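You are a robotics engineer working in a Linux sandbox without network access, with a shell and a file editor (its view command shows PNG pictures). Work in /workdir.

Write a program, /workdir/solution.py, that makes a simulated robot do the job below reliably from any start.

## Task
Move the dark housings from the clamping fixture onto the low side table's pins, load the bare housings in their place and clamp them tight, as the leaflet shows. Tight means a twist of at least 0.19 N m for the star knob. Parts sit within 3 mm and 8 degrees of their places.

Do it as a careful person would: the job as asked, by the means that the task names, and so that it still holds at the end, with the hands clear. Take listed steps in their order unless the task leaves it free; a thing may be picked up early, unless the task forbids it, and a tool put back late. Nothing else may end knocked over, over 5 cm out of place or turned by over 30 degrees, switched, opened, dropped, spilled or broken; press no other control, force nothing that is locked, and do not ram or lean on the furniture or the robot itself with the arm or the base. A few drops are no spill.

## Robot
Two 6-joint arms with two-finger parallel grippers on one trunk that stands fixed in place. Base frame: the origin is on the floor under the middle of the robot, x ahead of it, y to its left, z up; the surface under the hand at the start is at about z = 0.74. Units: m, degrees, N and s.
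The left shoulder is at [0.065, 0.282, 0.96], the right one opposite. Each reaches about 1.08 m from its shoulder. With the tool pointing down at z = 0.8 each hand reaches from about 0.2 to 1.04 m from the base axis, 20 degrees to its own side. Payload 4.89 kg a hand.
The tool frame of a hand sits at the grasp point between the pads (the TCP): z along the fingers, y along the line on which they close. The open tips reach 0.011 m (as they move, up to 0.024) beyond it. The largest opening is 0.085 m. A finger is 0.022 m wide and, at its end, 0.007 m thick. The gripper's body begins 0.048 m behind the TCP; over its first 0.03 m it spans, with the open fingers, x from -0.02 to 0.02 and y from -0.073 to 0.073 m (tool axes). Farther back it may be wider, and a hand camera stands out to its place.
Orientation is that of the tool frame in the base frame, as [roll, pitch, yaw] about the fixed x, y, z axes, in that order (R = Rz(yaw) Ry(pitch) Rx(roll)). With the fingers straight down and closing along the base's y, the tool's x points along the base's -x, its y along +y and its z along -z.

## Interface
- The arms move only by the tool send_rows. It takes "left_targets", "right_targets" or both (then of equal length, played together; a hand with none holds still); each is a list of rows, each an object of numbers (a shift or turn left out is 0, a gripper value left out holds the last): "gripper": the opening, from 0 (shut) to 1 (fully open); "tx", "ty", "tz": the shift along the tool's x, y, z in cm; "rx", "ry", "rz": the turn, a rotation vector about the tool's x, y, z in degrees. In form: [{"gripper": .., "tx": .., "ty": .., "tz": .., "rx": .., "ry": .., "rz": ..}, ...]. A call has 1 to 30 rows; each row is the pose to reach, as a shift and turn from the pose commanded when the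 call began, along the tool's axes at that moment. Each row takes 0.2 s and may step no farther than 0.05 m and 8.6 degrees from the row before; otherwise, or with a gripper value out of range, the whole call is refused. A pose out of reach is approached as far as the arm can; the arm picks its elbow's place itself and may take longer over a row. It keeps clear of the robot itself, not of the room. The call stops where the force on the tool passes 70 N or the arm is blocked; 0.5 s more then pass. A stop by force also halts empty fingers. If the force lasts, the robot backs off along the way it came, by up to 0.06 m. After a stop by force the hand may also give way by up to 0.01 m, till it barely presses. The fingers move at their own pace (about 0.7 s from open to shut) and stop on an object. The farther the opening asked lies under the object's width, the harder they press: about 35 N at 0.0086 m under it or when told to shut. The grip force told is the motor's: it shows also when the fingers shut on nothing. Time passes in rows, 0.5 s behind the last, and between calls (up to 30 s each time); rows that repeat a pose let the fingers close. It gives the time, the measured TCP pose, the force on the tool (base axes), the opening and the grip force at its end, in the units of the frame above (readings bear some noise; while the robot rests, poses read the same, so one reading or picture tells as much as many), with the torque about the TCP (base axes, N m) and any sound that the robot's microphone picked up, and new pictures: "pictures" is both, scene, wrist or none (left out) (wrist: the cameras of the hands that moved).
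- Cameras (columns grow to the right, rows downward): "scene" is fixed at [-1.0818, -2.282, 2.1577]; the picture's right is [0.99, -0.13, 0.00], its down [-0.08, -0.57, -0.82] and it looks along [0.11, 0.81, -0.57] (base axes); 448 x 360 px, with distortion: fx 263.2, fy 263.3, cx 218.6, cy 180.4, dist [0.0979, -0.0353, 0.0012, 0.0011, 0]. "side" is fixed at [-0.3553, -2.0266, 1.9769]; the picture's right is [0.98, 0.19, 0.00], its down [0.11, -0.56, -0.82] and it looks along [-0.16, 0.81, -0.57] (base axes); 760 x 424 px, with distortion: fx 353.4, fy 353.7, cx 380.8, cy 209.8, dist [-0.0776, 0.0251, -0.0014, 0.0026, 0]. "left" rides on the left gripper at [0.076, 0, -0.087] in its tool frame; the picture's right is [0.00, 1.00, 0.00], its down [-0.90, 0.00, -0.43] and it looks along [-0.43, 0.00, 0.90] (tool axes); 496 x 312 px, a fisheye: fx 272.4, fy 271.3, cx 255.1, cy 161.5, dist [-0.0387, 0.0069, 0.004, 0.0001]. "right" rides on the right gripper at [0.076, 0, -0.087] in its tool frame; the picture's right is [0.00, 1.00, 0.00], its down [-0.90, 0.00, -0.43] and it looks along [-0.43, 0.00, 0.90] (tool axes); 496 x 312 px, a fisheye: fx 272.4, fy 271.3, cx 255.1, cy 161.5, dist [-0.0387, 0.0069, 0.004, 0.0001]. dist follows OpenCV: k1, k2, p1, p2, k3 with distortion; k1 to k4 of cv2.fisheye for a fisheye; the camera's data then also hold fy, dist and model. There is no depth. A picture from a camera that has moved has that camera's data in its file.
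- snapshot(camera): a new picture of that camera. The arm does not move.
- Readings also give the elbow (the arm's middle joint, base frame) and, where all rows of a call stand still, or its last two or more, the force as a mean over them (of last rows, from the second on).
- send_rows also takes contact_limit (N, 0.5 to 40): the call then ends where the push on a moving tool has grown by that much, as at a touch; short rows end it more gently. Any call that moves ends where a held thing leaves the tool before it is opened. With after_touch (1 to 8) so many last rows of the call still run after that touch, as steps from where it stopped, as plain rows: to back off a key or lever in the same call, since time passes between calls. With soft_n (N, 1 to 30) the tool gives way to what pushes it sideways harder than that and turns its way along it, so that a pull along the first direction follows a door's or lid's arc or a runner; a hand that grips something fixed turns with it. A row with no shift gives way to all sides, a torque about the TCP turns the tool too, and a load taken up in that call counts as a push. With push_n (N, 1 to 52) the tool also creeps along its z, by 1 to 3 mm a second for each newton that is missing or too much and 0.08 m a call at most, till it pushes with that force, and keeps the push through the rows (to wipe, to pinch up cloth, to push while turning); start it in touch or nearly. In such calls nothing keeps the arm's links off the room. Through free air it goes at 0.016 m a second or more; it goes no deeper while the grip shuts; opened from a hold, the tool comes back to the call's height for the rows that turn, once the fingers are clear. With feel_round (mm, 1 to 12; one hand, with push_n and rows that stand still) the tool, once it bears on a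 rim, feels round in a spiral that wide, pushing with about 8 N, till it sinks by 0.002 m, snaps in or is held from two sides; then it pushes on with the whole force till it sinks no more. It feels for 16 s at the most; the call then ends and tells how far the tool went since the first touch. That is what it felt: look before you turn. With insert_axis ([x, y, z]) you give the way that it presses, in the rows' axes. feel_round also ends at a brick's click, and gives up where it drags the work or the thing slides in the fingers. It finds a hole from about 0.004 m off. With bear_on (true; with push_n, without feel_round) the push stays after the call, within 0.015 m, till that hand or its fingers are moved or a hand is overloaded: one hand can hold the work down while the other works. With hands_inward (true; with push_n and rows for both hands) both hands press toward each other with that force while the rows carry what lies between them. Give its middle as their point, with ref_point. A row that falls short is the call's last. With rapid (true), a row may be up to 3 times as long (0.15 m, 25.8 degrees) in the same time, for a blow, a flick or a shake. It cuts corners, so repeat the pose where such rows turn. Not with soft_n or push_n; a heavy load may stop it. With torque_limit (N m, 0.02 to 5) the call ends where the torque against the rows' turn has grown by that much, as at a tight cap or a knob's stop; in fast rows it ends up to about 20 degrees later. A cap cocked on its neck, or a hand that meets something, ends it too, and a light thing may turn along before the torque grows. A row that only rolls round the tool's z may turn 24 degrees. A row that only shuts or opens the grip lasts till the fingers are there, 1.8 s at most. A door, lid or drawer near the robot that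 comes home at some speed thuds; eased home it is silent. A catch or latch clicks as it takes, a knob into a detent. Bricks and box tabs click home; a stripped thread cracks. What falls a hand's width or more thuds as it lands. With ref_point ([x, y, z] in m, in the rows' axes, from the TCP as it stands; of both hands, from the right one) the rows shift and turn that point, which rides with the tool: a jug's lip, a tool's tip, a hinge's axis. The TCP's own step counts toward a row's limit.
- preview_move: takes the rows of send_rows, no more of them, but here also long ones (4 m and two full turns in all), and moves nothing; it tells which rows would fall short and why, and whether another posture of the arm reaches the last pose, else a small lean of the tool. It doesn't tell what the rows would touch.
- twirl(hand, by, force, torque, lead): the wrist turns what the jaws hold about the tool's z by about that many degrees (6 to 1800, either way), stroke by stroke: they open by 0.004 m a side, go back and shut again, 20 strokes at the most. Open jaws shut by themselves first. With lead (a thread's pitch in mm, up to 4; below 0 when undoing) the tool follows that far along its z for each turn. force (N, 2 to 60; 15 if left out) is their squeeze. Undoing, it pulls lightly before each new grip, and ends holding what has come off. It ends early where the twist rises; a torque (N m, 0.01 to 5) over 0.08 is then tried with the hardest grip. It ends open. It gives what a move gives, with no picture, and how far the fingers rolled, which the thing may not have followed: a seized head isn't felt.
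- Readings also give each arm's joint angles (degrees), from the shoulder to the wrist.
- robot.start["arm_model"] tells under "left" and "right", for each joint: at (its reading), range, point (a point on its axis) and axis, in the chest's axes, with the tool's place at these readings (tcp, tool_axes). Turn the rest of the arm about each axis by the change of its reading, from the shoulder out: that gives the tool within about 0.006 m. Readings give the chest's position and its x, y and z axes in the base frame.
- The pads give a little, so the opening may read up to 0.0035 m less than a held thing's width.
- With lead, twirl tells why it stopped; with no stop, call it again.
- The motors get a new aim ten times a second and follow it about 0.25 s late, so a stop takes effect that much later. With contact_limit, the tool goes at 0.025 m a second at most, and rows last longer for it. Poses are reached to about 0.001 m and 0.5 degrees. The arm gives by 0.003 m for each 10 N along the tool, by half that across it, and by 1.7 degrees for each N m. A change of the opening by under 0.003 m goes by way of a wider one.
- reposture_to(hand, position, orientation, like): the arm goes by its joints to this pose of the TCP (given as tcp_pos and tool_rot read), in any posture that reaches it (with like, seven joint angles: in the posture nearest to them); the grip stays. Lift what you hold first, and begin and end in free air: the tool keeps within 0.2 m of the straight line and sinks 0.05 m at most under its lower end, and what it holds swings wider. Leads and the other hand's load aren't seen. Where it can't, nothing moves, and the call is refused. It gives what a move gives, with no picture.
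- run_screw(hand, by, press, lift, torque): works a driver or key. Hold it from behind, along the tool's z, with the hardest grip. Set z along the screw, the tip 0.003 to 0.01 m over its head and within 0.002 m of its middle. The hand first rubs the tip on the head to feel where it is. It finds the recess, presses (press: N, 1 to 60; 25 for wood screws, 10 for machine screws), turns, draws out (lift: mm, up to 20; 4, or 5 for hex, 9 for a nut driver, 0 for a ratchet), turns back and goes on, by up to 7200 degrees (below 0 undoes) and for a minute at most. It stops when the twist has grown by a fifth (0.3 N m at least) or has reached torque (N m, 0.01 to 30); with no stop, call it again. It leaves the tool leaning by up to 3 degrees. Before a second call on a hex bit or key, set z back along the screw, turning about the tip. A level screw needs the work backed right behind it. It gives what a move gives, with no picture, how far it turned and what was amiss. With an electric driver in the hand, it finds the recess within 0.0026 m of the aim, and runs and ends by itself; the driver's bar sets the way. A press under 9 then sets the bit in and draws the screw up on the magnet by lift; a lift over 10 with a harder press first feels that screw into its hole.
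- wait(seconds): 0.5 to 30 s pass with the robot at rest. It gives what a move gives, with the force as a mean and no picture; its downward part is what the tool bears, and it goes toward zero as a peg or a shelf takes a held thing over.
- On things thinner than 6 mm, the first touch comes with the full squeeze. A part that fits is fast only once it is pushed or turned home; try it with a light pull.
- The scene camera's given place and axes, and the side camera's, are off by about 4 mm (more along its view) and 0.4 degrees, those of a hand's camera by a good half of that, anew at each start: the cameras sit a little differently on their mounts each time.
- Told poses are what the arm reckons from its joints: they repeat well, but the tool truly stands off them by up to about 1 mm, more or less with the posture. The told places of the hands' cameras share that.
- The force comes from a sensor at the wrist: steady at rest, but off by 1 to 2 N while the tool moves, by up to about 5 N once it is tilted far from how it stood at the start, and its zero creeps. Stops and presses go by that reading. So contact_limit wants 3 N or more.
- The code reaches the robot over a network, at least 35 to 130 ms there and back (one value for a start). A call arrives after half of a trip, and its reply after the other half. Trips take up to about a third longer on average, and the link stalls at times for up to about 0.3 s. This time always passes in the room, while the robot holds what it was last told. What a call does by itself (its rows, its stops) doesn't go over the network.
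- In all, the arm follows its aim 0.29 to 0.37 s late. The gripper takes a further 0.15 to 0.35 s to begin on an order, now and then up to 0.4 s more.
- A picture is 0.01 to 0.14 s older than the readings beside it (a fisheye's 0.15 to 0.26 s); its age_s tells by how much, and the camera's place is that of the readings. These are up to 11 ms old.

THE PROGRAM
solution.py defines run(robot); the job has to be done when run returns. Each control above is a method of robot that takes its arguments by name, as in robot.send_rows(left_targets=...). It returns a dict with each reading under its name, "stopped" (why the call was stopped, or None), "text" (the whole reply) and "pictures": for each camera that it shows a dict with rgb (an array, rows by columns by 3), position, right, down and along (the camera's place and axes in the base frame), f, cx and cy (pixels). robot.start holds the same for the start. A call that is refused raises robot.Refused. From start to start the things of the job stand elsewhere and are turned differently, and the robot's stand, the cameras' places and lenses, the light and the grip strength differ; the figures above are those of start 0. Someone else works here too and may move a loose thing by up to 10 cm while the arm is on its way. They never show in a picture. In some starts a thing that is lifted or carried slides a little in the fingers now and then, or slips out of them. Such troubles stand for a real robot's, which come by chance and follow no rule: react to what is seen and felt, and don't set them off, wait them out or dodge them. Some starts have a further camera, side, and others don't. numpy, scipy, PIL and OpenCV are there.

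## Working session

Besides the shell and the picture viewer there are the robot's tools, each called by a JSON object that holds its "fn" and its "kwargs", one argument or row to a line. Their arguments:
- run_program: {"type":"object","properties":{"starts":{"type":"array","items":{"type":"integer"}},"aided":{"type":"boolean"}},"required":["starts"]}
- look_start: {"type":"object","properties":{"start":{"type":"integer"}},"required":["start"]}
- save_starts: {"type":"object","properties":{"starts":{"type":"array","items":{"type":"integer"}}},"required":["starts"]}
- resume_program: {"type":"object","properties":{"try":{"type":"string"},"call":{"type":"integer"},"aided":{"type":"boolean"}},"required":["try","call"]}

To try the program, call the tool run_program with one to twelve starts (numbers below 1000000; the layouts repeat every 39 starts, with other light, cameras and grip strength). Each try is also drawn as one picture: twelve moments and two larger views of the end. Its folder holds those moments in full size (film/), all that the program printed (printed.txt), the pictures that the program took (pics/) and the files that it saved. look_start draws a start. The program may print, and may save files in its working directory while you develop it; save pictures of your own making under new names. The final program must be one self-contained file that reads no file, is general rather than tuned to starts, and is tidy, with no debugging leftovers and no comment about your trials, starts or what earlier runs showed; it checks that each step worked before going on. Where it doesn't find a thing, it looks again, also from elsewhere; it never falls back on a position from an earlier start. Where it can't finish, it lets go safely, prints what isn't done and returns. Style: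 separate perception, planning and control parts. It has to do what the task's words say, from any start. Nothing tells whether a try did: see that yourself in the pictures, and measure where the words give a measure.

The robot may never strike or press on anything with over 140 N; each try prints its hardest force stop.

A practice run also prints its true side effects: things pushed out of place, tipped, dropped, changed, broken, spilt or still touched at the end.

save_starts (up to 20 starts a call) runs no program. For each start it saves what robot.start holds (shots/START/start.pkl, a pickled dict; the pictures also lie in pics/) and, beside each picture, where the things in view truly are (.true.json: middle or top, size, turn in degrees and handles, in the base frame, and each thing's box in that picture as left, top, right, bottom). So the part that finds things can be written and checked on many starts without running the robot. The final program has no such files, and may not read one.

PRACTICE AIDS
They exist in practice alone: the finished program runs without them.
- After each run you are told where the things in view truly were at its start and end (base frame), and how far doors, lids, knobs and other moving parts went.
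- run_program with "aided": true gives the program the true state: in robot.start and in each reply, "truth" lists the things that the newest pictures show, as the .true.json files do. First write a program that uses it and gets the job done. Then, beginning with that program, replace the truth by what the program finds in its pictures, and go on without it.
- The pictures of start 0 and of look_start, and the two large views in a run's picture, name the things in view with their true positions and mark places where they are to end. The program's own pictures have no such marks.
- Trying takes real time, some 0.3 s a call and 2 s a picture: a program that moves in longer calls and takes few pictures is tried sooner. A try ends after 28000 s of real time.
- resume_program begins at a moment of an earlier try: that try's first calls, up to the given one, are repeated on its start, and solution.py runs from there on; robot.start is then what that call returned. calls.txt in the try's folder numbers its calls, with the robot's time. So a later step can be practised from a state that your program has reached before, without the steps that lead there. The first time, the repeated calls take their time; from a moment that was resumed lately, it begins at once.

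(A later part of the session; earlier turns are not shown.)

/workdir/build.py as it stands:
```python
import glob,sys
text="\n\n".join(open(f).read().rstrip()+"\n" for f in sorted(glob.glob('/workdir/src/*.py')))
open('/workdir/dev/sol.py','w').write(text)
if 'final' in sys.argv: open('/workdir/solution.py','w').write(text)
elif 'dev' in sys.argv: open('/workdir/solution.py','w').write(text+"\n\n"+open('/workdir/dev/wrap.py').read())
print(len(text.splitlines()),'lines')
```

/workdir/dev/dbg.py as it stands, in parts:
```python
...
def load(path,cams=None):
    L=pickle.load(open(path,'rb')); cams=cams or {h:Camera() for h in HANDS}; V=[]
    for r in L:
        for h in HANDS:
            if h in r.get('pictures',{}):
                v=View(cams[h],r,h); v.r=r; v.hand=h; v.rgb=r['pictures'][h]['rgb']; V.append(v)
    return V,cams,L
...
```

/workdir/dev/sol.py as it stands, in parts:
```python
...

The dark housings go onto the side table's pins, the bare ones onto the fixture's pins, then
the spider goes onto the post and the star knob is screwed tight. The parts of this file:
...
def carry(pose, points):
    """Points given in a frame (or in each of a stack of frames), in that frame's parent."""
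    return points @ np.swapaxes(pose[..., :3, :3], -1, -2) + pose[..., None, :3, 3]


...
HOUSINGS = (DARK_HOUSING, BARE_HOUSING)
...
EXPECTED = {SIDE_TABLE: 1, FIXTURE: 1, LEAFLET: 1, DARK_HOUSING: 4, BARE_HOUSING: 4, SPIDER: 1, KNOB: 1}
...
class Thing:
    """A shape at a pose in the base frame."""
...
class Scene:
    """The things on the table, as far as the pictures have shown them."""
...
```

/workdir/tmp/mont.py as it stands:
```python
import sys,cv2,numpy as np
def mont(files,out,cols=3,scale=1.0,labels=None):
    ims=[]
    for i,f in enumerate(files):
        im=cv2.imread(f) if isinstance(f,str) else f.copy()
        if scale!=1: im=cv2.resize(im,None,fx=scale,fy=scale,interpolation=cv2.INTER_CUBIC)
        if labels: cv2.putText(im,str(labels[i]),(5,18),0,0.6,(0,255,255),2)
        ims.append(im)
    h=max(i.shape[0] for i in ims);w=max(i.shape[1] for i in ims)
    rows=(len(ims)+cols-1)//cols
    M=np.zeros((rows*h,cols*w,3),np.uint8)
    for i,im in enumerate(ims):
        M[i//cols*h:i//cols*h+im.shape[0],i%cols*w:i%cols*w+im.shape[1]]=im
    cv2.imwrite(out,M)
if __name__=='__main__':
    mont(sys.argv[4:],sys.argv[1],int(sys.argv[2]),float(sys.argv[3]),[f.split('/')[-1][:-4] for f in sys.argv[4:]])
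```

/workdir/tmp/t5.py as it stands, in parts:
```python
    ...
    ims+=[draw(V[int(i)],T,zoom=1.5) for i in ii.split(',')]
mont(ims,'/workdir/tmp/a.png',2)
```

```bash
cd /workdir && cat src/30* src/32*
```

```text
# ---------------------------------------------------------------------------------------------
# Perception: pictures
# ---------------------------------------------------------------------------------------------

# Log ratios red/green and blue/green of each colour, relative to those of the table top.
TINTS = {GREEN: (0.0, 0.0), LIGHT: (0.17, 0.15), YELLOW: (0.27, -0.22), BLUE: (-0.02, 0.33),
         TAN: (0.40, -0.07), CREAM: (0.21, 0.05)}
DARK_BELOW = -0.25      # log brightness, relative to the table top, under which grey is dark


def tool_pose(reading, hand):
    rotation = Rotation.from_euler("xyz", reading[f"{hand}_tool_rot"], degrees=True)
    return frame(reading[f"{hand}_tcp_pos"], rotation.as_matrix())


class Camera:
    """A hand's camera, with what the pictures have told about its mount and its colours."""

    def __init__(self):
        self.mount = np.zeros(6)
        self.table_colour = np.log([105.0, 128.0, 122.0])

    def colours_of(self, rgb):
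        """The colour class of each pixel, judged against the green table top."""
        logs = np.log(rgb + 8.0)
        red, green, blue = np.moveaxis(logs, -1, 0)
        table = (green - (red + blue) / 2 > 0.07) & (green > blue - 0.03) & (green > np.maximum(red + 0.06, 4.2))
        if table.mean() > 0.03:
            self.table_colour = np.median(logs[table], axis=0)
        logs -= self.table_colour
        red, blue = logs[..., 0] - logs[..., 1], logs[..., 2] - logs[..., 1]
        misfit = [(red - tint[0]) ** 2 + (blue - tint[1]) ** 2 for tint in TINTS.values()]
        colours = np.array(list(TINTS), np.uint8)[np.argmin(misfit, axis=0)]
        brightness = logs.mean(axis=-1)
        colours[np.isin(colours, (LIGHT, CREAM)) & (brightness < DARK_BELOW)] = DARK
        colours[brightness < -0.8] = DARK
        return colours


class View:
    """One fisheye picture of a hand's camera."""

    def __init__(self, camera, reading, hand):
        picture = reading["pictures"][hand]
        axes = np.transpose([picture["right"], picture["down"], picture["along"]])
        self.camera = camera
        self.told = frame(picture["position"], Rotation.from_matrix(axes).as_matrix())
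        self.focal = np.array([picture["f"], picture["fy"]])
        self.centre = np.array([picture["cx"], picture["cy"]])
        self.lens = np.r_[picture["dist"][::-1], 1.0]
        self.tool = tool_pose(reading, hand)
        smooth = cv2.GaussianBlur(np.array(picture["rgb"], np.float32), (0, 0), 0.7)
        self.slopes = [cv2.Sobel(smooth, -1, *order, scale=0.125) for order in ((1, 0), (0, 1))]
        self.colours = camera.colours_of(smooth)
        self._mask_gripper(reading[f"{hand}_gripper_width"])

    @property
    def pose(self):
        return self.told @ motion(self.camera.mount)

    def project(self, points):
        """Pixel coordinates of points in the base frame."""
        pose = self.pose
        local = (points - pose[:3, 3]) @ pose[:3, :3]
        radius = np.hypot(local[..., 0], local[..., 1]) + 1e-9
        angle = np.minimum(np.arctan2(radius, local[..., 2]), 1.5)
        scale = angle * np.polyval(self.lens, angle ** 2) / radius
        return local[..., :2] * scale[..., None] * self.focal + self.centre

    def colours_at(self, pixels):
        """Colour classes at pixel coordinates; MASKED outside the picture and on the gripper."""
        last = np.array(self.colours.shape[::-1]) - 1
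        index = np.clip(np.rint(pixels), 0, last).astype(int)
        return self.colours[index[..., 1], index[..., 0]]

    def _mask_gripper(self, opening):
        height, width = self.colours.shape
        pixels = np.stack(np.meshgrid(np.arange(1.5, width, 4), np.arange(1.5, height, 4)), axis=-1)
        offsets = (pixels - self.centre) / self.focal
        bent = np.linalg.norm(offsets, axis=-1, keepdims=True)
        angle = bent / np.polyval(self.lens, bent ** 2)
        rays = np.concatenate([unit(offsets) * np.sin(angle), np.cos(angle)], axis=-1)
        in_tool = inverse(self.tool) @ self.pose
        hidden = finger_shape(opening).hides(carry(in_tool, rays.reshape(-1, 3)), in_tool[:3, 3], 1.5 * MM)
        mask = cv2.resize(hidden.reshape(rays.shape[:2]).astype(np.uint8), (width, height))
        self.colours[mask > 0] = MASKED
        self.colours[:3] = self.colours[-3:] = self.colours[:, :3] = self.colours[:, -3:] = MASKED
# ---------------------------------------------------------------------------------------------
# Perception: fitting shapes to pictures
# ---------------------------------------------------------------------------------------------

def likeness_table():
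    """How well a seen colour (column) bears out an expected one (row)."""
    table = np.eye(NOT_DARK + 1, MASKED + 1, dtype=np.float32)
    table[NOT_DARK] = 1.0 - table[DARK]
    table[:, MASKED] = 0.4
    table[DARK, LIGHT] = 0.2
    table[LIGHT, [CREAM, DARK]] = 0.8, 0.3
    table[YELLOW, [CREAM, TAN]] = 0.4
    table[CREAM, [LIGHT, DARK]] = 0.3
    return table


def play(millimetres, degrees, axes=np.eye(3)):
    """How far a pose may be off along and about three axes, as a matrix that scales unit steps."""
    return block_diag(axes * np.multiply(millimetres, MM), axes * np.radians(degrees))


LIKENESS = likeness_table()
MOUNT_PLAY = play((2.5, 2.5, 2.5), (0.35, 0.35, 0.35))


def in_sight(points, view, scene):
    """Which points show in a view, hidden neither by the gripper nor by a thing of the scene."""
    shows = view.colours_at(view.project(points)) != MASKED
    eye = view.pose[:3, 3]
    rays = unit(points - eye)
    for thing in scene:
        toward = thing.middle - eye
        close = np.flatnonzero(shows & (toward @ toward - (rays @ toward) ** 2 < thing.shape.radius ** 2))
        if len(close):
            local = carry(inverse(thing.pose), np.vstack([eye, points[close]]))
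            shows[close] = ~thing.shape.hides(local[1:], local[0])
    return shows


def patch_weights(thing, view, scene):
    """How much each colour patch of a thing counts in a view."""
    patches = thing.shape.patches
    points = carry(thing.pose, patches[:, :3])
    facing = np.sum(patches[:, 3:6] @ thing.pose[:3, :3].T * unit(view.pose[:3, 3] - points), axis=1)
    return patches[:, 7] * np.maximum(facing, 0.0) * in_sight(points, view, {thing, *scene})


def exposure(thing, views, scene):
    """How much of a thing some views show; a clear view of it counts about a third."""
    return sum(patch_weights(thing, view, scene).sum() for view in views) / thing.shape.patches[:, 7].sum()


def best_views(thing, views, scene, count=6):
    """The views that show most of a thing."""
    worth = [exposure(thing, [view], scene) / np.linalg.norm(view.pose[:3, 3] - thing.middle) for view in views]
    return [views[i] for i in np.argsort(worth)[::-1][:count] if worth[i] > 0.1 * max(worth)]


def colour_fit(thing, poses, views, scene):
    """For each of some poses near a thing's own, how well the views' colours agree (0 to 1)."""
    patches = thing.shape.patches
    total, weight = np.zeros(len(poses)), 1e-6
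    for view in views:
        weights = patch_weights(thing, view, scene)
        used = weights > 0
        seen = view.colours_at(view.project(carry(poses, patches[used, :3])))
        total += LIKENESS[patches[used, 6].astype(int), seen] @ weights[used]
        weight += weights.sum()
    return total / weight


def search_colours(thing, views, scene, spread, rounds=6, tries=240, kept=20):
    """Move a thing to where its colours fit best, by sampling ever closer around the best poses."""
    random = np.random.default_rng(0)
    start, pivot = thing.pose, thing.pivot
    mean, cover = np.zeros(6), np.eye(6)
    for _ in range(rounds):
        steps = random.multivariate_normal(mean, cover, tries)
        fits = colour_fit(thing, nudged(start, steps @ spread.T, pivot), views, scene)
        best = steps[np.argsort(fits - 0.001 * np.sum(steps ** 2, axis=1))[-kept:]]
        mean, cover = best.mean(axis=0), 0.9 * (best - mean).T @ (best - mean) / kept + 0.1 * cover
        thing.pose = nudged(start, spread @ mean, pivot)


def visible_contours(thing, view, scene):
    """Points and directions, in the base frame, of the thing's contours that show in a view."""
    contours = thing.shape.contours
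    sight = unit(carry(inverse(thing.pose), view.pose[None, :3, 3]) - contours[:, :3])
    one, other = np.sum(contours[:, 6:9] * sight, axis=1), np.sum(contours[:, 9:12] * sight, axis=1)
    contours = contours[np.where(contours[:, 12] > 0, np.maximum(one, other) > 0.1, one * other < 0)]
    contours = np.c_[carry(thing.pose, contours[:, :3]), contours[:, 3:6] @ thing.pose[:3, :3].T]
    return contours[in_sight(contours[:, :3], view, {thing, *scene})]


def edge_offsets(contours, view, reach):
    """Look across each contour for the picture's edge.

    Returns the edge's offset in pixels, how clear it is (0 to 1), and how many pixels the
    contour moves toward it for each metre that its point moves along the base axes.
    """
    points, directions = contours[:, :3], contours[:, 3:]
    pixels = view.project(points)
    change = (view.project(points[:, None] + 1e-4 * np.eye(3)) - pixels[:, None]) / 1e-4
    tangent = unit(np.einsum("nk,nkc->nc", directions, change))
    normal = tangent[:, ::-1] * (1, -1)
    offsets = np.arange(-reach - 0.5, reach + 0.6, 0.5)
    line = (pixels[:, None] + normal[:, None] * offsets[:, None]).astype(np.float32)
    du, dv = (cv2.remap(slope, line, None, cv2.INTER_LINEAR) for slope in view.slopes)
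    across, lengthwise = (np.linalg.norm(du * way[:, :1, None] + dv * way[:, 1:, None], axis=-1)
                          for way in (normal, tangent))
    before, here, after = across[:, :-2], across[:, 1:-1], across[:, 2:]
    strength = np.maximum(here - lengthwise[:, 1:-1] - 1.5, 0.0)
    peak = (here >= before) & (here > after) & (view.colours_at(line[:, 1:-1]) != MASKED)
    clear = strength / (strength + 6.0) * peak
    best = np.arange(len(points)), np.argmax(clear * np.exp(-(offsets[1:-1] / reach) ** 2), axis=1)
    vertex = 0.25 * (before - after)[best] / np.minimum((before - 2 * here + after)[best], -1e-6)
    return offsets[1:-1][best[1]] + np.clip(vertex, -0.25, 0.25), clear[best], np.einsum("nkc,nc->nk", change, normal)


def fit_edges(plays, views, scene, reaches=(4, 3, 2, 2), cameras=()):
    """Move things until their contours lie on the pictures' edges.

    `plays` maps each thing to how far its pose may be off. The mounts of the given cameras
    are adjusted along with the things.
    """
    slot = {unknown: slice(6 * i, 6 * i + 6) for i, unknown in enumerate([*plays, *cameras])}
    spread = block_diag(*plays.values(), *[MOUNT_PLAY] * len(cameras))
    stiffness = np.linalg.inv(spread @ spread.T)
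    moved = np.concatenate([np.zeros(6 * len(plays)), *[camera.mount for camera in cameras]])
    for reach in reaches:
        matrix, pull = stiffness.copy(), -stiffness @ moved
        for view, thing in itertools.product(views, plays):
            contours = visible_contours(thing, view, scene)
            if not len(contours):
                continue
            offset, clear, way = edge_offsets(contours, view, reach)
            rows = np.zeros((len(contours), len(moved)))
            rows[:, slot[thing]] = np.c_[way, np.cross(contours[:, :3] - thing.middle, way)]
            if view.camera in slot:
                axes, eye = view.pose[:3, :3], view.pose[:3, 3]
                rows[:, slot[view.camera]] = -np.c_[way @ axes, np.cross(contours[:, :3] - eye, way) @ axes]
            weights = clear / (1.0 + (3.0 * offset / reach) ** 2)
            matrix += rows.T * weights @ rows
            pull += rows.T @ (weights * offset)
        step = np.linalg.solve(matrix, pull)
        moved += step
        for thing in plays:
            thing.pose = nudged(thing.pose, step[slot[thing]], thing.middle)
        for camera in cameras:
            camera.mount = moved[slot[camera]].copy()


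def edge_fit(thing, views, scene):
    """The share of a thing's visible contours that lie on a clear edge."""
    found, count = 0.0, 5
    for view in views:
        contours = visible_contours(thing, view, scene)
        if len(contours):
            offset, clear, _ = edge_offsets(contours, view, 2)
            found += np.sum(np.minimum(2.0 * clear, 1.0) * np.exp(-(offset / 1.1) ** 2))
            count += len(contours)
    return found / count
```

```bash
cd /workdir && cat src/34* src/40*; cat dev/dbg.py; cat dev/ex.py
```

```text
# ---------------------------------------------------------------------------------------------
# Perception: finding the things
# ---------------------------------------------------------------------------------------------

class Overhead:
    """Maps, level by level, of the colours that a set of views sees over the table."""

    CELL, LEVEL, BORDER = 5 * MM, 6 * MM, 56

    def __init__(self, views):
        self.views = views
        self.places = np.stack(np.meshgrid(np.arange(0.25, 1.2, self.CELL), np.arange(-0.9, 0.55, self.CELL),
                                           indexing="ij"), axis=-1)
        self.seen, self.maps = {}, {}

    def likeness(self, colour, level):
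        """How much each place of a level looks like a colour, with a border all round."""
        if level not in self.seen:
            points = np.dstack([self.places, np.full(self.places.shape[:2], TABLE_Z + level * self.LEVEL)])
            self.seen[level] = np.array([view.colours_at(view.project(points)) for view in self.views])
        if (colour, level) not in self.maps:
            seen = self.seen[level]
            shown = seen != MASKED
            likeness = ((LIKENESS[colour][seen] * shown).sum(axis=0) + 0.15) / (shown.sum(axis=0) + 0.5)
            likeness = likeness.astype(np.float32)
            if colour == YELLOW:
                likeness = cv2.dilate(likeness, np.ones((2, 2)))
            self.maps[colour, level] = np.pad(likeness, self.BORDER, constant_values=0.3)
        return self.maps[colour, level]

    def table_outline(self):
        """The corners of the green table top."""
        green = self.likeness(GREEN, 0)[self.BORDER:-self.BORDER, self.BORDER:-self.BORDER] > 0.6
        places = self.places[cv2.erode(green.astype(np.uint8), np.ones((5, 5))) > 0]
        return places[ConvexHull(places).vertices]

    def guesses(self, shape, rests, vacant):
        """Poses of a shape in any of its resting ways at vacant places, the likeliest first."""
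        rows, columns = self.places.shape[:2]
        best, which = np.zeros((rows, columns), np.float32), np.zeros((rows, columns), int)
        for index, rest in enumerate(rests):
            points = carry(rest, shape.patches[:, :3] - 2 * MM * shape.patches[:, 3:6]) - (0.0, 0.0, TABLE_Z)
            weights = shape.patches[:, 7] * np.clip(0.4 + shape.patches[:, 3:6] @ rest[2, :3], 0.0, 1.0)
            cells = np.rint(points / (self.CELL, self.CELL, self.LEVEL)).astype(int) + (self.BORDER, self.BORDER, 0)
            score = np.zeros_like(best)
            for (i, j, level), colour, weight in zip(cells, shape.patches[:, 6].astype(int), weights / weights.sum()):
                if weight > 0:
                    cv2.scaleAdd(self.likeness(colour, level)[i:i + rows, j:j + columns], weight, score, score)
            which[score > best] = index
            best = np.maximum(best, score)
        peaks = (best == cv2.dilate(best, np.ones((11, 11)))) & (best > 0.45)
        for i, j in sorted(np.argwhere(peaks), key=lambda cell: -best[tuple(cell)]):
            guess = Thing(shape, shift(*self.places[i, j]) @ rests[which[i, j]])
            if vacant(guess):
                yield guess


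def standing(shape, yaw_step, heights=(0,)):
    """Upright poses of a shape, with its middle over the origin, at heights (mm) over the table."""
    return [shift(z=TABLE_Z + height * MM) @ turn("z", yaw) @ shift(*-shape.middle[:2])
            for height in heights for yaw in np.arange(0, 360 / shape.symmetry, yaw_step)]


def lying(shape, roll, yaws):
    """Poses of a housing that lies on the edge of its foot that faces the given way."""
    return [shift(z=TABLE_Z + 27 * MM) @ turn("z", yaw) @ turn("y", 90) @ turn("z", -roll) @ shift(*-shape.middle)
            for yaw in yaws]


def resting_ways(shape, usual):
    """Sets of poses in which a shape may rest: the usual ones, or else the others."""
    if shape in STATIONS:
        return [standing(shape, 5)] if usual else []
    if shape not in HOUSINGS:
        return [standing(shape, 10, (0,) if usual else (14, 26, 63))]
    if usual:
        return [standing(shape, 15, (0, 13, 26, 66))]
    leaning = [nudged(rest, np.radians([0, 0, 0, 16 * np.cos(way), 16 * np.sin(way), 0]), rest[:3, 3] + 42 * MM * UP)
               for rest in standing(shape, 20, (8,)) for way in np.radians(np.arange(0, 360, 60))]
    return [leaning] + [lying(shape, roll, np.arange(half, half + 180, 15))
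                        for roll in (61, -61, 121, -121) for half in (0, 180)]


def usual_play(shape):
    """How far the pose of a thing that was just found may be off."""
    if shape in STATIONS:
        return play((8, 8, 0.05), (0.02, 0.02, 3))
    return play((4, 4, 4), (9, 9, 10)) if shape in HOUSINGS else play((4, 4, 2), (2, 2, 8))


class Scene:
    """The things on the table, as far as the pictures have shown them."""

    FAIR_FIT, GOOD_FIT = 0.16, 0.28

    def __init__(self):
        self.things = []
        self.table = None

    def all(self, shape):
        return [thing for thing in self.things if thing.shape is shape]

    def others(self, thing):
        return [other for other in self.things if other is not thing]

    def lacks(self, shape):
        return EXPECTED[shape] - len(self.all(shape))

    def missing(self):
        return [shape for shape in EXPECTED if self.lacks(shape)]

    def margin_on_table(self, place):
        """How far a place lies inside the table's edge."""
        return cv2.pointPolygonTest(self.table.astype(np.float32), (float(place[0]), float(place[1])), True)

    def fit(self, thing, views):
        """How well views bear a thing out, from 0 to 1."""
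        views = best_views(thing, views, self.things)
        return colour_fit(thing, thing.pose[None], views, self.things)[0] ** 2 * edge_fit(thing, views, self.things)

    def settle(self, thing, views, spread=None):
        """Fit a thing of roughly known pose to views; returns how well it fits."""
        spread = usual_play(thing.shape) if spread is None else spread
        views = best_views(thing, views, self.things)
        reaches = (9, 6, 4, 3, 2) if thing.shape is LEAFLET else (4, 3, 2, 2)
        direct, searched = Thing(thing.shape, thing.pose), Thing(thing.shape, thing.pose)
        others = self.others(thing)
        search_colours(searched, views, others, spread)
        fits = {}
        for rival in (direct, searched):
            fit_edges({rival: spread}, views, others, reaches)
            fits[rival] = (colour_fit(rival, rival.pose[None], views, others)[0] ** 2 * edge_fit(rival, views, others))
        best = max(fits, key=fits.get)
        thing.pose = best.pose
        return fits[best]

    def gone(self, views):
        """The things whose colours some views don't show where they should."""
        return [thing for thing in self.things if exposure(thing, views, self.things) > 0.15
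                and colour_fit(thing, thing.pose[None], views, self.things)[0] < 0.6]

    def survey(self, views, calibrate=False):
        """Drop the things that the views contradict and look for all that are missing."""
        cameras = list(dict.fromkeys(view.camera for view in views)) if calibrate else []
        for thing in self._shown(views, self.things):
            if self.fit(thing, views) < self.GOOD_FIT and self.settle(thing, views) < self.GOOD_FIT:
                self.things.remove(thing)
        for least in (self.FAIR_FIT, self.GOOD_FIT):
            known = list(self.things)
            for kinds in (STATIONS, PARTS):
                overhead = Overhead(views)
                if self.table is None:
                    self.table = overhead.table_outline()
                for usual in (True, False):
                    self._look_for(kinds, usual, overhead, least)
                free = [thing for thing in self._shown(views, self.things) if calibrate or thing not in known]
                if free:
                    plays = {thing: usual_play(thing.shape) for thing in free}
                    fit_edges(plays, views, self.things, (5, 4, 3, 2, 2), cameras)
            self.things = [thing for thing in self.things if thing in known or self.fit(thing, views) > self.GOOD_FIT]
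            if not self.missing():
                return

    def _shown(self, views, things):
        return [thing for thing in things if exposure(thing, views, self.things) > 0.25]

    def _look_for(self, kinds, usual, overhead, least):
        guesses = [guess for shape in kinds if self.lacks(shape) for rests in resting_ways(shape, usual)
                   for guess in itertools.islice(overhead.guesses(shape, rests, self._vacant), self.lacks(shape) + 2)]
        fits = {guess: self.settle(guess, overhead.views) for guess in guesses}
        for guess in sorted(guesses, key=fits.get, reverse=True):
            if fits[guess] > least and self.lacks(guess.shape) and self._vacant(guess):
                self.things.append(guess)

    def _vacant(self, guess):
        """Whether a guess lies on the table, clear of the things already found."""
        core = carry(guess.pose, (guess.shape.skin[::7] + guess.shape.middle) / 2)
        return (self.margin_on_table(guess.pose[:2, 3]) > -10 * MM
                and all(np.mean(thing.distance(core) < 0) < 0.1 for thing in self.things))
# ---------------------------------------------------------------------------------------------
# Planning: reach and clearance
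# ---------------------------------------------------------------------------------------------

DOWN = turn("y", 180)       # the tool with its fingers straight down, its camera toward -x
LINK_RADIUS = 55 * MM


def angle_about(axis, start, end):
    """The signed angles about an axis that lead from some vectors to others."""
    return np.arctan2(np.cross(start, end) @ axis, np.sum(start * end, axis=-1) - (start @ axis) * (end @ axis))


class Kinematics:
    """Joint angles of an arm with three parallel joints, in the posture family it starts in."""

    def __init__(self, reading, hand):
        model = reading["arm_model"][hand]
        chest = frame(reading["chest position"], np.transpose(reading["chest axes"]))
        self.real = np.any(model["axis"], axis=1)
        self.home = np.radians(model["at"])[self.real]
        self.limits = np.radians(model["range"])[self.real]
        self.axes = unit(np.array(model["axis"])[self.real] @ chest[:3, :3].T)
        self.points = carry(chest, np.array(model["point"])[self.real])
        self.tool = chest @ frame(model["tcp"], Rotation.from_matrix(np.transpose(model["tool_axes"])).as_matrix())
        self.wrist = self.points[5] + self.axes[5] * ((self.points[4] - self.points[5]) @ self.axes[5])

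    def forward(self, joints):
        """The tool poses for rows of joint angles, and points along the links from the elbow on."""
        chain, corners = np.eye(4), []
        for joint, angles in enumerate((joints - self.home).T):
            chain = chain @ self._turned(joint, angles)
            corners.append(carry(chain, self.points[joint][None])[:, 0])
        elbow, forearm, wrist, flange = corners[2:]
        links = [elbow + (forearm - elbow) * share for share in np.linspace(0, 1, 7)]
        middle = carry(chain, self.wrist[None])[:, 0]
        links += [(forearm + wrist) / 2, wrist, (wrist + middle) / 2, middle, (middle + flange) / 2, flange]
        return chain @ self.tool, np.stack(links, axis=1)

    def solve(self, poses):
        """Joint angles for a stack of tool poses, and which of them the arm takes with ease."""
        base, shoulder, elbow, forearm = self.points[:4]
        upright, level, _, _, yaw_axis, roll_axis = self.axes
        change = poses @ inverse(self.tool)
        out, out_home = carry(change, self.wrist[None])[:, 0] - base, self.wrist - base

        def slant(vector):
            return np.arccos(np.clip(out_home @ level / np.hypot(vector[..., 0], vector[..., 1]), -1, 1))

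        side = np.sign(angle_about(upright, out_home, level))
        pan = angle_about(upright, out_home, out) + side * (slant(out) - slant(out_home))
        change = self._turned(0, -pan) @ change
        pointing = change[:, :3, :3] @ roll_axis
        yaw = (np.arcsin(np.clip(pointing @ level, -1, 1)) - np.arcsin(roll_axis @ level)) * np.sign(np.cross(yaw_axis, roll_axis) @ level)
        yawed = self._turned(4, yaw)[:, :3, :3]
        pitch = angle_about(level, yawed @ roll_axis, pointing)
        pitched = self._turned(1, pitch)[:, :3, :3]
        roll = angle_about(roll_axis, level, np.swapaxes(pitched @ yawed, 1, 2) @ change[:, :3, :3] @ level)

        def flat(vector):
            return vector - np.multiply.outer(vector @ level, level)

        upper, lower = flat(elbow - shoulder), flat(forearm - elbow)
        span = flat(carry(change, self.wrist[None])[:, 0] + pitched @ (forearm - self.wrist) - shoulder)
        cosine = (np.sum(span ** 2, axis=1) - upper @ upper - lower @ lower) / (2 * np.linalg.norm(upper) * np.linalg.norm(lower))
        bend_home = angle_about(level, upper, lower)
        bend = np.sign(bend_home) * np.arccos(np.clip(cosine, -1, 1)) - bend_home
        lift = angle_about(level, upper + self._turned(1, bend)[:, :3, :3] @ lower, span)
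        senses = np.r_[1, np.sign(self.axes[1:4] @ level), 1, 1]
        joints = self.home + np.c_[pan, lift, bend, pitch - lift - bend, yaw, roll] * senses
        joints[:, 5] = (joints[:, 5] + np.pi) % (2 * np.pi) - np.pi
        inside = np.all((joints > self.limits[:, 0] + 0.1) & (joints < self.limits[:, 1] - 0.1), axis=1)
        return joints, inside & (np.abs(cosine) < 0.95) & (np.abs(pointing @ level) < 0.88)

    def _turned(self, joint, angles):
        return nudged(np.eye(4), np.outer(angles, np.r_[0, 0, 0, self.axes[joint]]), self.points[joint])


def gaps(points, things, radius=0.0, limit=NEAR):
    """For each row of points (balls, with a radius), the room left to the things, up to a limit."""
    room = np.full(points.shape[:-1], limit + radius)
    for thing in things:
        close = np.sum((points - thing.middle) ** 2, axis=-1) < (thing.shape.radius + limit + radius) ** 2
        if close.any():
            room[close] = np.minimum(room[close], thing.distance(points[close], limit + radius))
    return room.min(axis=-1) - radius


def link_gaps(kinematics, joints, things):
    """The room left between the arm's links and the things or the table."""
    links = kinematics.forward(joints)[1]
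    return np.minimum(gaps(links, things, LINK_RADIUS), links[..., 2].min(axis=1) - LINK_RADIUS - TABLE_Z)


def line(start, end, count):
    """Poses from one to another in even steps, both included."""
    return start @ motion(np.linspace(0, 1, count)[:, None] * step_of(inverse(start) @ end))
import sys,pickle,time; sys.path+=['/workdir/dev','/workdir/tmp']
from sol import *
import sol
from mont import mont
PAL=np.zeros((256,3),np.uint8)
for k,c in {GREEN:(60,130,60),DARK:(20,20,20),LIGHT:(190,190,190),YELLOW:(0,255,255),BLUE:(255,90,0),TAN:(40,120,255),CREAM:(200,235,255),MASKED:(120,0,120)}.items(): PAL[k]=c
def load(path,cams=None):
    L=pickle.load(open(path,'rb')); cams=cams or {h:Camera() for h in HANDS}; V=[]
    for r in L:
        for h in HANDS:
            if h in r.get('pictures',{}):
                v=View(cams[h],r,h); v.r=r; v.hand=h; v.rgb=r['pictures'][h]['rgb']; V.append(v)
    return V,cams,L
def truth(L):
    T={}
    for r in L:
        t=r.get('truth'); t=t['things'] if isinstance(t,dict) else (t or [])
        for x in t: T[(x['name'],round(x['centre'][0],2),round(x['centre'][1],2))]=x
    out=[]
    for x in T.values():
        if not any(y['name']==x['name'] and np.linalg.norm(np.subtract(y['centre'],x['centre']))<.01 for y in out): out.append(x)
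    return out

def draw(v,things,scene=None,zoom=1,crop=None,res=False):
    im=cv2.resize(v.rgb[...,::-1],None,fx=zoom,fy=zoom,interpolation=cv2.INTER_CUBIC)
    for t in things:
        c=visible_contours(t,v,scene if scene is not None else things)
        if not len(c): continue
        uv=(v.project(c[:,:3])+.5)*zoom-.5
        for u in uv: cv2.circle(im,(int(u[0]*16),int(u[1]*16)),12 if zoom>1 else 6,(0,0,255),-1,cv2.LINE_AA,4)
    if crop is not None:
        u=(v.project(crop[0])*zoom).astype(int); r=crop[1]
        im=cv2.copyMakeBorder(im,r,r,r,r,cv2.BORDER_CONSTANT); u=np.clip(u,0,[496*zoom,312*zoom]); im=im[u[1]:u[1]+2*r,u[0]:u[0]+2*r]
    return im
def ps(t):
    m=t.middle; R=t.pose[:3,:3]
    return f"{t.shape.name:13s} ({m[0]:.4f} {m[1]:7.4f} {m[2]:.4f}) yaw {np.degrees(np.arctan2(R[1,0],R[0,0])):6.1f} lean {lean_of(t.pose):4.1f}"
import numpy as np, os, sys, pickle
from scipy.spatial.transform import Rotation as Rot
def pose(r,h): return np.array(r[h+'_tcp_pos']), Rot.from_euler('xyz',r[h+'_tool_rot'],degrees=True).as_matrix()
def Rz(a): return Rot.from_euler('z',a,degrees=True).as_matrix()
def Ry(a): return Rot.from_euler('y',a,degrees=True).as_matrix()
def Rx(a): return Rot.from_euler('x',a,degrees=True).as_matrix()
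DOWN=np.diag([-1.,1,-1])
CAM=np.array([0.076,0,-0.087]); AL=np.array([-0.43,0,0.903])
class B:
    def __init__(s,robot): s.robot=robot; s.r=robot.start; s.log=[]
    def goto(s,h,p,R,g=None,step=0.04,hold=2,**kw):
        p0,R0=pose(s.r,h)
        d=R0.T@(np.array(p)-p0); w=Rot.from_matrix(R0.T@R).as_rotvec(degrees=True)
        n=int(max(np.linalg.norm(d)/step,np.linalg.norm(w)/8))+1
        rows=[]
        for i in range(1,n+1):
            f=i/n
            row=dict(zip(['tx','ty','tz','rx','ry','rz'],map(float,list(d*f*100)+list(w*f))))
            if g is not None: row['gripper']=g
            rows.append(row)
        rows+=[rows[-1]]*hold
        s.r=s.robot.send_rows(**{h+'_targets':rows[:30]},**kw)
        s.log.append(s.r)
        if s.r['stopped']: print('STOPPED',s.r['stopped'])
        return s.r
    def view(s,h,target,dist,R):
        p=np.array(target)-R@AL*dist-R@CAM
        r=s.goto(h,p,R,pictures='wrist'); print(np.round(p,3),r[h+'_tcp_pos'],r[h+'_tool_rot'],r[h+'_joint angles']); return r
    def save(s): pickle.dump(s.log,open('log.pkl','wb'))
    def show(s,h): 
        r=s.r; print(r['t'],r[h+'_tcp_pos'],r[h+'_tool_rot'],'F',r[h+'_wrist_force'],r.get(h+'_mean force'),'T',r[h+'_wrist_torque'],'w',r[h+'_gripper_width'],r[h+'_finger_force'],r['stopped'])
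```

```bash
cd /workdir && cat tmp/t4.py tmp/all4.sh tmp/t7.py; cat solution.py; python3 build.py; cat tmp/o1 | tail -30
```

```text
import sys; sys.path+=['/workdir/dev']
from dbg import *
import glob
NM={'small dark housing':DARK_HOUSING,'small bare housing':BARE_HOUSING,'clamp spider':SPIDER,'star knob':KNOB,'leaflet':LEAFLET}
verbose='-v' in sys.argv
for s in [a for a in sys.argv[1:] if a[0]!='-']:
    V,c,L=load(glob.glob(f'/workdir/runs/01[23]_start{s}/log.pkl')[0])
    S=Scene(); S.log=[]; t=time.time(); S.survey(V,True); t=time.time()-t
    out=[]; B=[]
    for x in truth(L):
        sh=NM.get(x['name']); 
        if sh is None: continue
        cand=S.all(sh)
        if not cand: out.append(f"MISS {x['name']} {x['centre']}"); continue
        b=min(cand,key=lambda q:np.linalg.norm(q.middle-x['centre'])); d=np.linalg.norm(b.middle-x['centre'])*1e3
        if d>12: out.append(f"MISS {x['name']} {x['centre']} tilt {x['tilt']}"); continue
        R=b.pose[:3,:3]; m=360/sh.symmetry; dy=(np.degrees(np.arctan2(R[1,0],R[0,0]))-x['yaw']-(30 if sh is KNOB else 90 if sh is LEAFLET else 0)+m/2)%m-m/2
        f=S.fit(b,V); B.append(b.middle-x['centre'])
        if d>3.6 or abs(dy)>3 or abs(lean_of(b.pose)-x['tilt'])>2.5 or f<.33: out.append(f"{sh.name} d={d:.1f} dyaw={dy:.0f} lean={lean_of(b.pose):.0f}/{x['tilt']} fit={f:.2f}")
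    rej=[f for g,f,ok,vac in S.log if not ok and vac]; acc=[f for g,f,ok,vac in S.log if ok]
    print(s,f'{t:.1f}s n={len(S.things)} final min {min((round(float(S.fit(q,V)),2),q.shape.name) for q in S.things)} bias {np.round(np.mean(B,0)*1e3,1)}','; '.join(out),[m.name for m in S.missing()])
    if verbose:
        for g,f,ok,vac in S.log: print('  ',ps(g),f'sweep {g.sweep:.2f} col {g.cf:.2f} edge {g.ef:.2f} fit {f:.2f}',ok,vac)
    pickle.dump(([(t.shape.name,t.pose) for t in S.things],{h:c[h].mount for h in c},S.table),open(f'/workdir/tmp/scene{s}.pkl','wb'))
cd /workdir; python3 build.py; export OMP_NUM_THREADS=1 OPENBLAS_NUM_THREADS=1; (python3 tmp/t4.py 22 24 4 5 1017 1021 1022 1029 > tmp/o1 2>&1 &  python3 tmp/t4.py 1033 1035 1037 1044 1030 1015 1016 1048 > tmp/o2 2>&1; wait); cat tmp/o1 tmp/o2
import sys; sys.path+=['/workdir/dev']
from dbg import *
for s in (1017,1021):
  L=pickle.load(open(f'/workdir/runs/013_start{s}/log.pkl','rb'))
  for h in HANDS:
    K=Kinematics(L[0],h)
    P=np.array([tool_pose(r,h) for r in L]); Q=np.array([r[h+'_joint angles'] for r in L])[:,K.real]
    t=time.time(); q,ok=K.solve(P); t=time.time()-t
    F=K.forward(q)[0]
    print(h,ok.all(),np.abs(np.degrees(q)-Q).max(0).round(2),apart(F,P)[0].max(),apart(F,P)[1].max(),t)
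rng=np.random.default_rng(0)
P=frame(rng.uniform([.35,-.2,.76],[1,.6,1.1],(3000,3)))@motion(np.c_[np.zeros((3000,3)),rng.normal(0,.5,(3000,2)),np.zeros(3000)])@turn('z',rng.uniform(0,360,(3000,1)))@DOWN
t=time.time(); q,ok=K.solve(P); print(time.time()-t,ok.mean(),[x[ok].max() for x in apart(K.forward(q)[0],P)])
print(K.forward(K.home[None])[1][0].round(3))
import sys; sys.path.insert(0,'/workdir/dev')
from ex import *
def run(robot):
    b=B(robot); b.log.append(robot.start)
    b.goto('left',[0.45,0.55,1.15],DOWN)
    b.goto('right',[0.45,-0.55,1.15],DOWN)
    for x,y,z,psi,lean in ((.52,-.58,1.08,0,10),(.72,-.58,1.08,-90,10),(.58,-.28,1.08,-90,10),(.44,-.30,1.08,0,15),(.55,-.05,1.08,0,10),(.76,-.15,1.08,90,0),(.78,-.45,1.08,90,15)):
        b.goto('right',[x,y,z],Rz(psi)@Ry(lean)@DOWN,pictures='wrist',step=0.048)
    b.goto('right',[0.45,-0.55,1.15],DOWN)
    for x,y,z,psi,lean in ((.55,.22,1.08,0,10),(.76,.05,1.08,0,0),(.78,.15,1.08,-90,10)):
        b.goto('left',[x,y,z],Rz(psi)@Ry(lean)@DOWN,pictures='wrist',step=0.048)
    for r in b.log:
        for c in ('scene','side'): r.get('pictures',{}).pop(c,None)
    b.save()
915 lines
22 16.8s n=13 final min (0.52, 'dark housing') bias [ 0.8 -0.1 -0.1]  []
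24 16.2s n=13 final min (0.52, 'dark housing') bias [ 1.3  0.  -0.1]  []
4 18.2s n=13 final min (0.46, 'bare housing') bias [ 0.6  0.6 -0.2] star knob d=1.5 dyaw=-3 lean=1/0 fit=0.74 []
5 14.9s n=13 final min (0.46, 'dark housing') bias [ 0.   1.2 -0.8] dark housing d=3.3 dyaw=-1 lean=94/91 fit=0.60 []
1017 10.8s n=13 final min (0.52, 'dark housing') bias [ 1.2 -1.2 -0.1]  []
1021 10.0s n=13 final min (0.49, 'dark housing') bias [-0.1  1.1  0.4]  []
1022 14.3s n=13 final min (0.47, 'dark housing') bias [ 0.9  0.3 -0.3]  []
1029 13.5s n=13 final min (0.53, 'bare housing') bias [ 1.   0.6 -1.4] star knob d=3.6 dyaw=0 lean=2/0 fit=0.65 []
```

View /workdir/start0/pics/000_right.png

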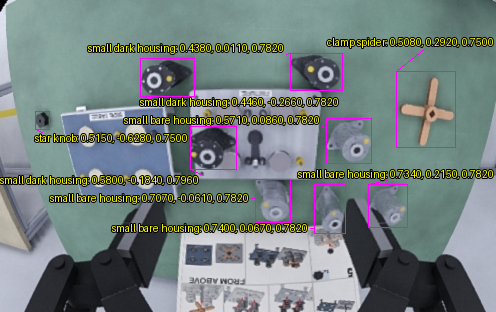

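View /workdir/start0/pics/000_side.png

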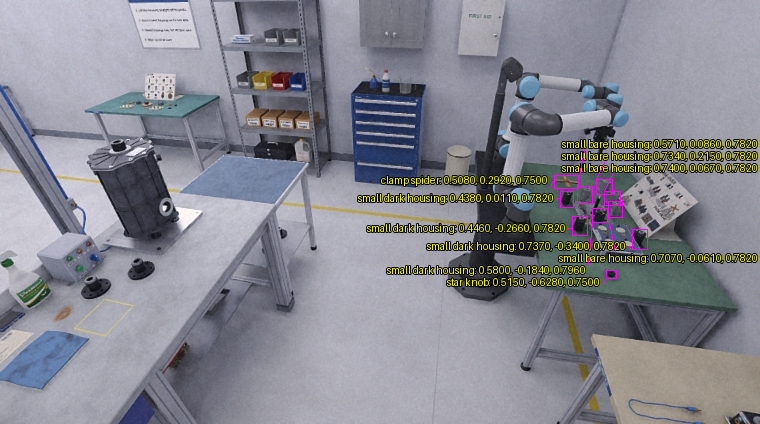

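```bash
cd /workdir && cat tmp/mont.py; cat > tmp/top.py <<'E'
import sys; sys.path+=['/workdir/dev']
from dbg import *
BY={s.name:s for s in EXPECTED}
def scene_of(s):
    T,m,tab=pickle.load(open(f'/workdir/tmp/scene{s}.pkl','rb'))
    S=Scene(); S.things=[Thing(BY[n],p) for n,p in T]; S.table=tab; return S
def top(S,label='',extra=()):
    im=np.full((400,600,3),255,np.uint8)
    f=lambda p:np.c_[(0.6-p[:,1])*400,(1.25-p[:,0])*400].astype(np.int32)
    cv2.fillPoly(im,[f(S.table)],(170,220,170))
    col={'dark housing':(0,0,0),'bare housing':(150,150,150),'spider':(40,120,255),'star knob':(0,0,200),'fixture':(200,120,200),'side table':(255,90,0),'leaflet':(100,200,200)}
    for t in S.things:
        for u in f(carry(t.pose,t.shape.skin)): cv2.circle(im,tuple(map(int,u)),1,col[t.shape.name],-1)
        if t.shape in HOUSINGS:
            u=f(carry(t.pose,np.array([[.023,0,.077]])))[0]; cv2.circle(im,tuple(map(int,u)),3,(0,255,255),-1)
    for P,c in extra:
        for u in f(P): cv2.circle(im,tuple(map(int,u)),0,c,-1)
    cv2.putText(im,label,(5,20),0,.7,(0,0,255),2)
    return im
if __name__=='__main__':
    ims=[top(scene_of(s),s) for s in sys.argv[1:]]
    while len(ims)%3: ims.append(ims[0]*0)
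    cv2.imwrite('/workdir/tmp/a.png',np.vstack([np.hstack(ims[i:i+3]) for i in range(0,len(ims),3)]))
E
python3 tmp/top.py 22 24 4 5 1017 1029 1033 1044 1016
```

```text
import sys,cv2,numpy as np
def mont(files,out,cols=3,scale=1.0,labels=None):
    ims=[]
    for i,f in enumerate(files):
        im=cv2.imread(f) if isinstance(f,str) else f.copy()
        if scale!=1: im=cv2.resize(im,None,fx=scale,fy=scale,interpolation=cv2.INTER_CUBIC)
        if labels: cv2.putText(im,str(labels[i]),(5,18),0,0.6,(0,255,255),2)
        ims.append(im)
    h=max(i.shape[0] for i in ims);w=max(i.shape[1] for i in ims)
    rows=(len(ims)+cols-1)//cols
    M=np.zeros((rows*h,cols*w,3),np.uint8)
    for i,im in enumerate(ims):
        M[i//cols*h:i//cols*h+im.shape[0],i%cols*w:i%cols*w+im.shape[1]]=im
    cv2.imwrite(out,M)
if __name__=='__main__':
    mont(sys.argv[4:],sys.argv[1],int(sys.argv[2]),float(sys.argv[3]),[f.split('/')[-1][:-4] for f in sys.argv[4:]])
```

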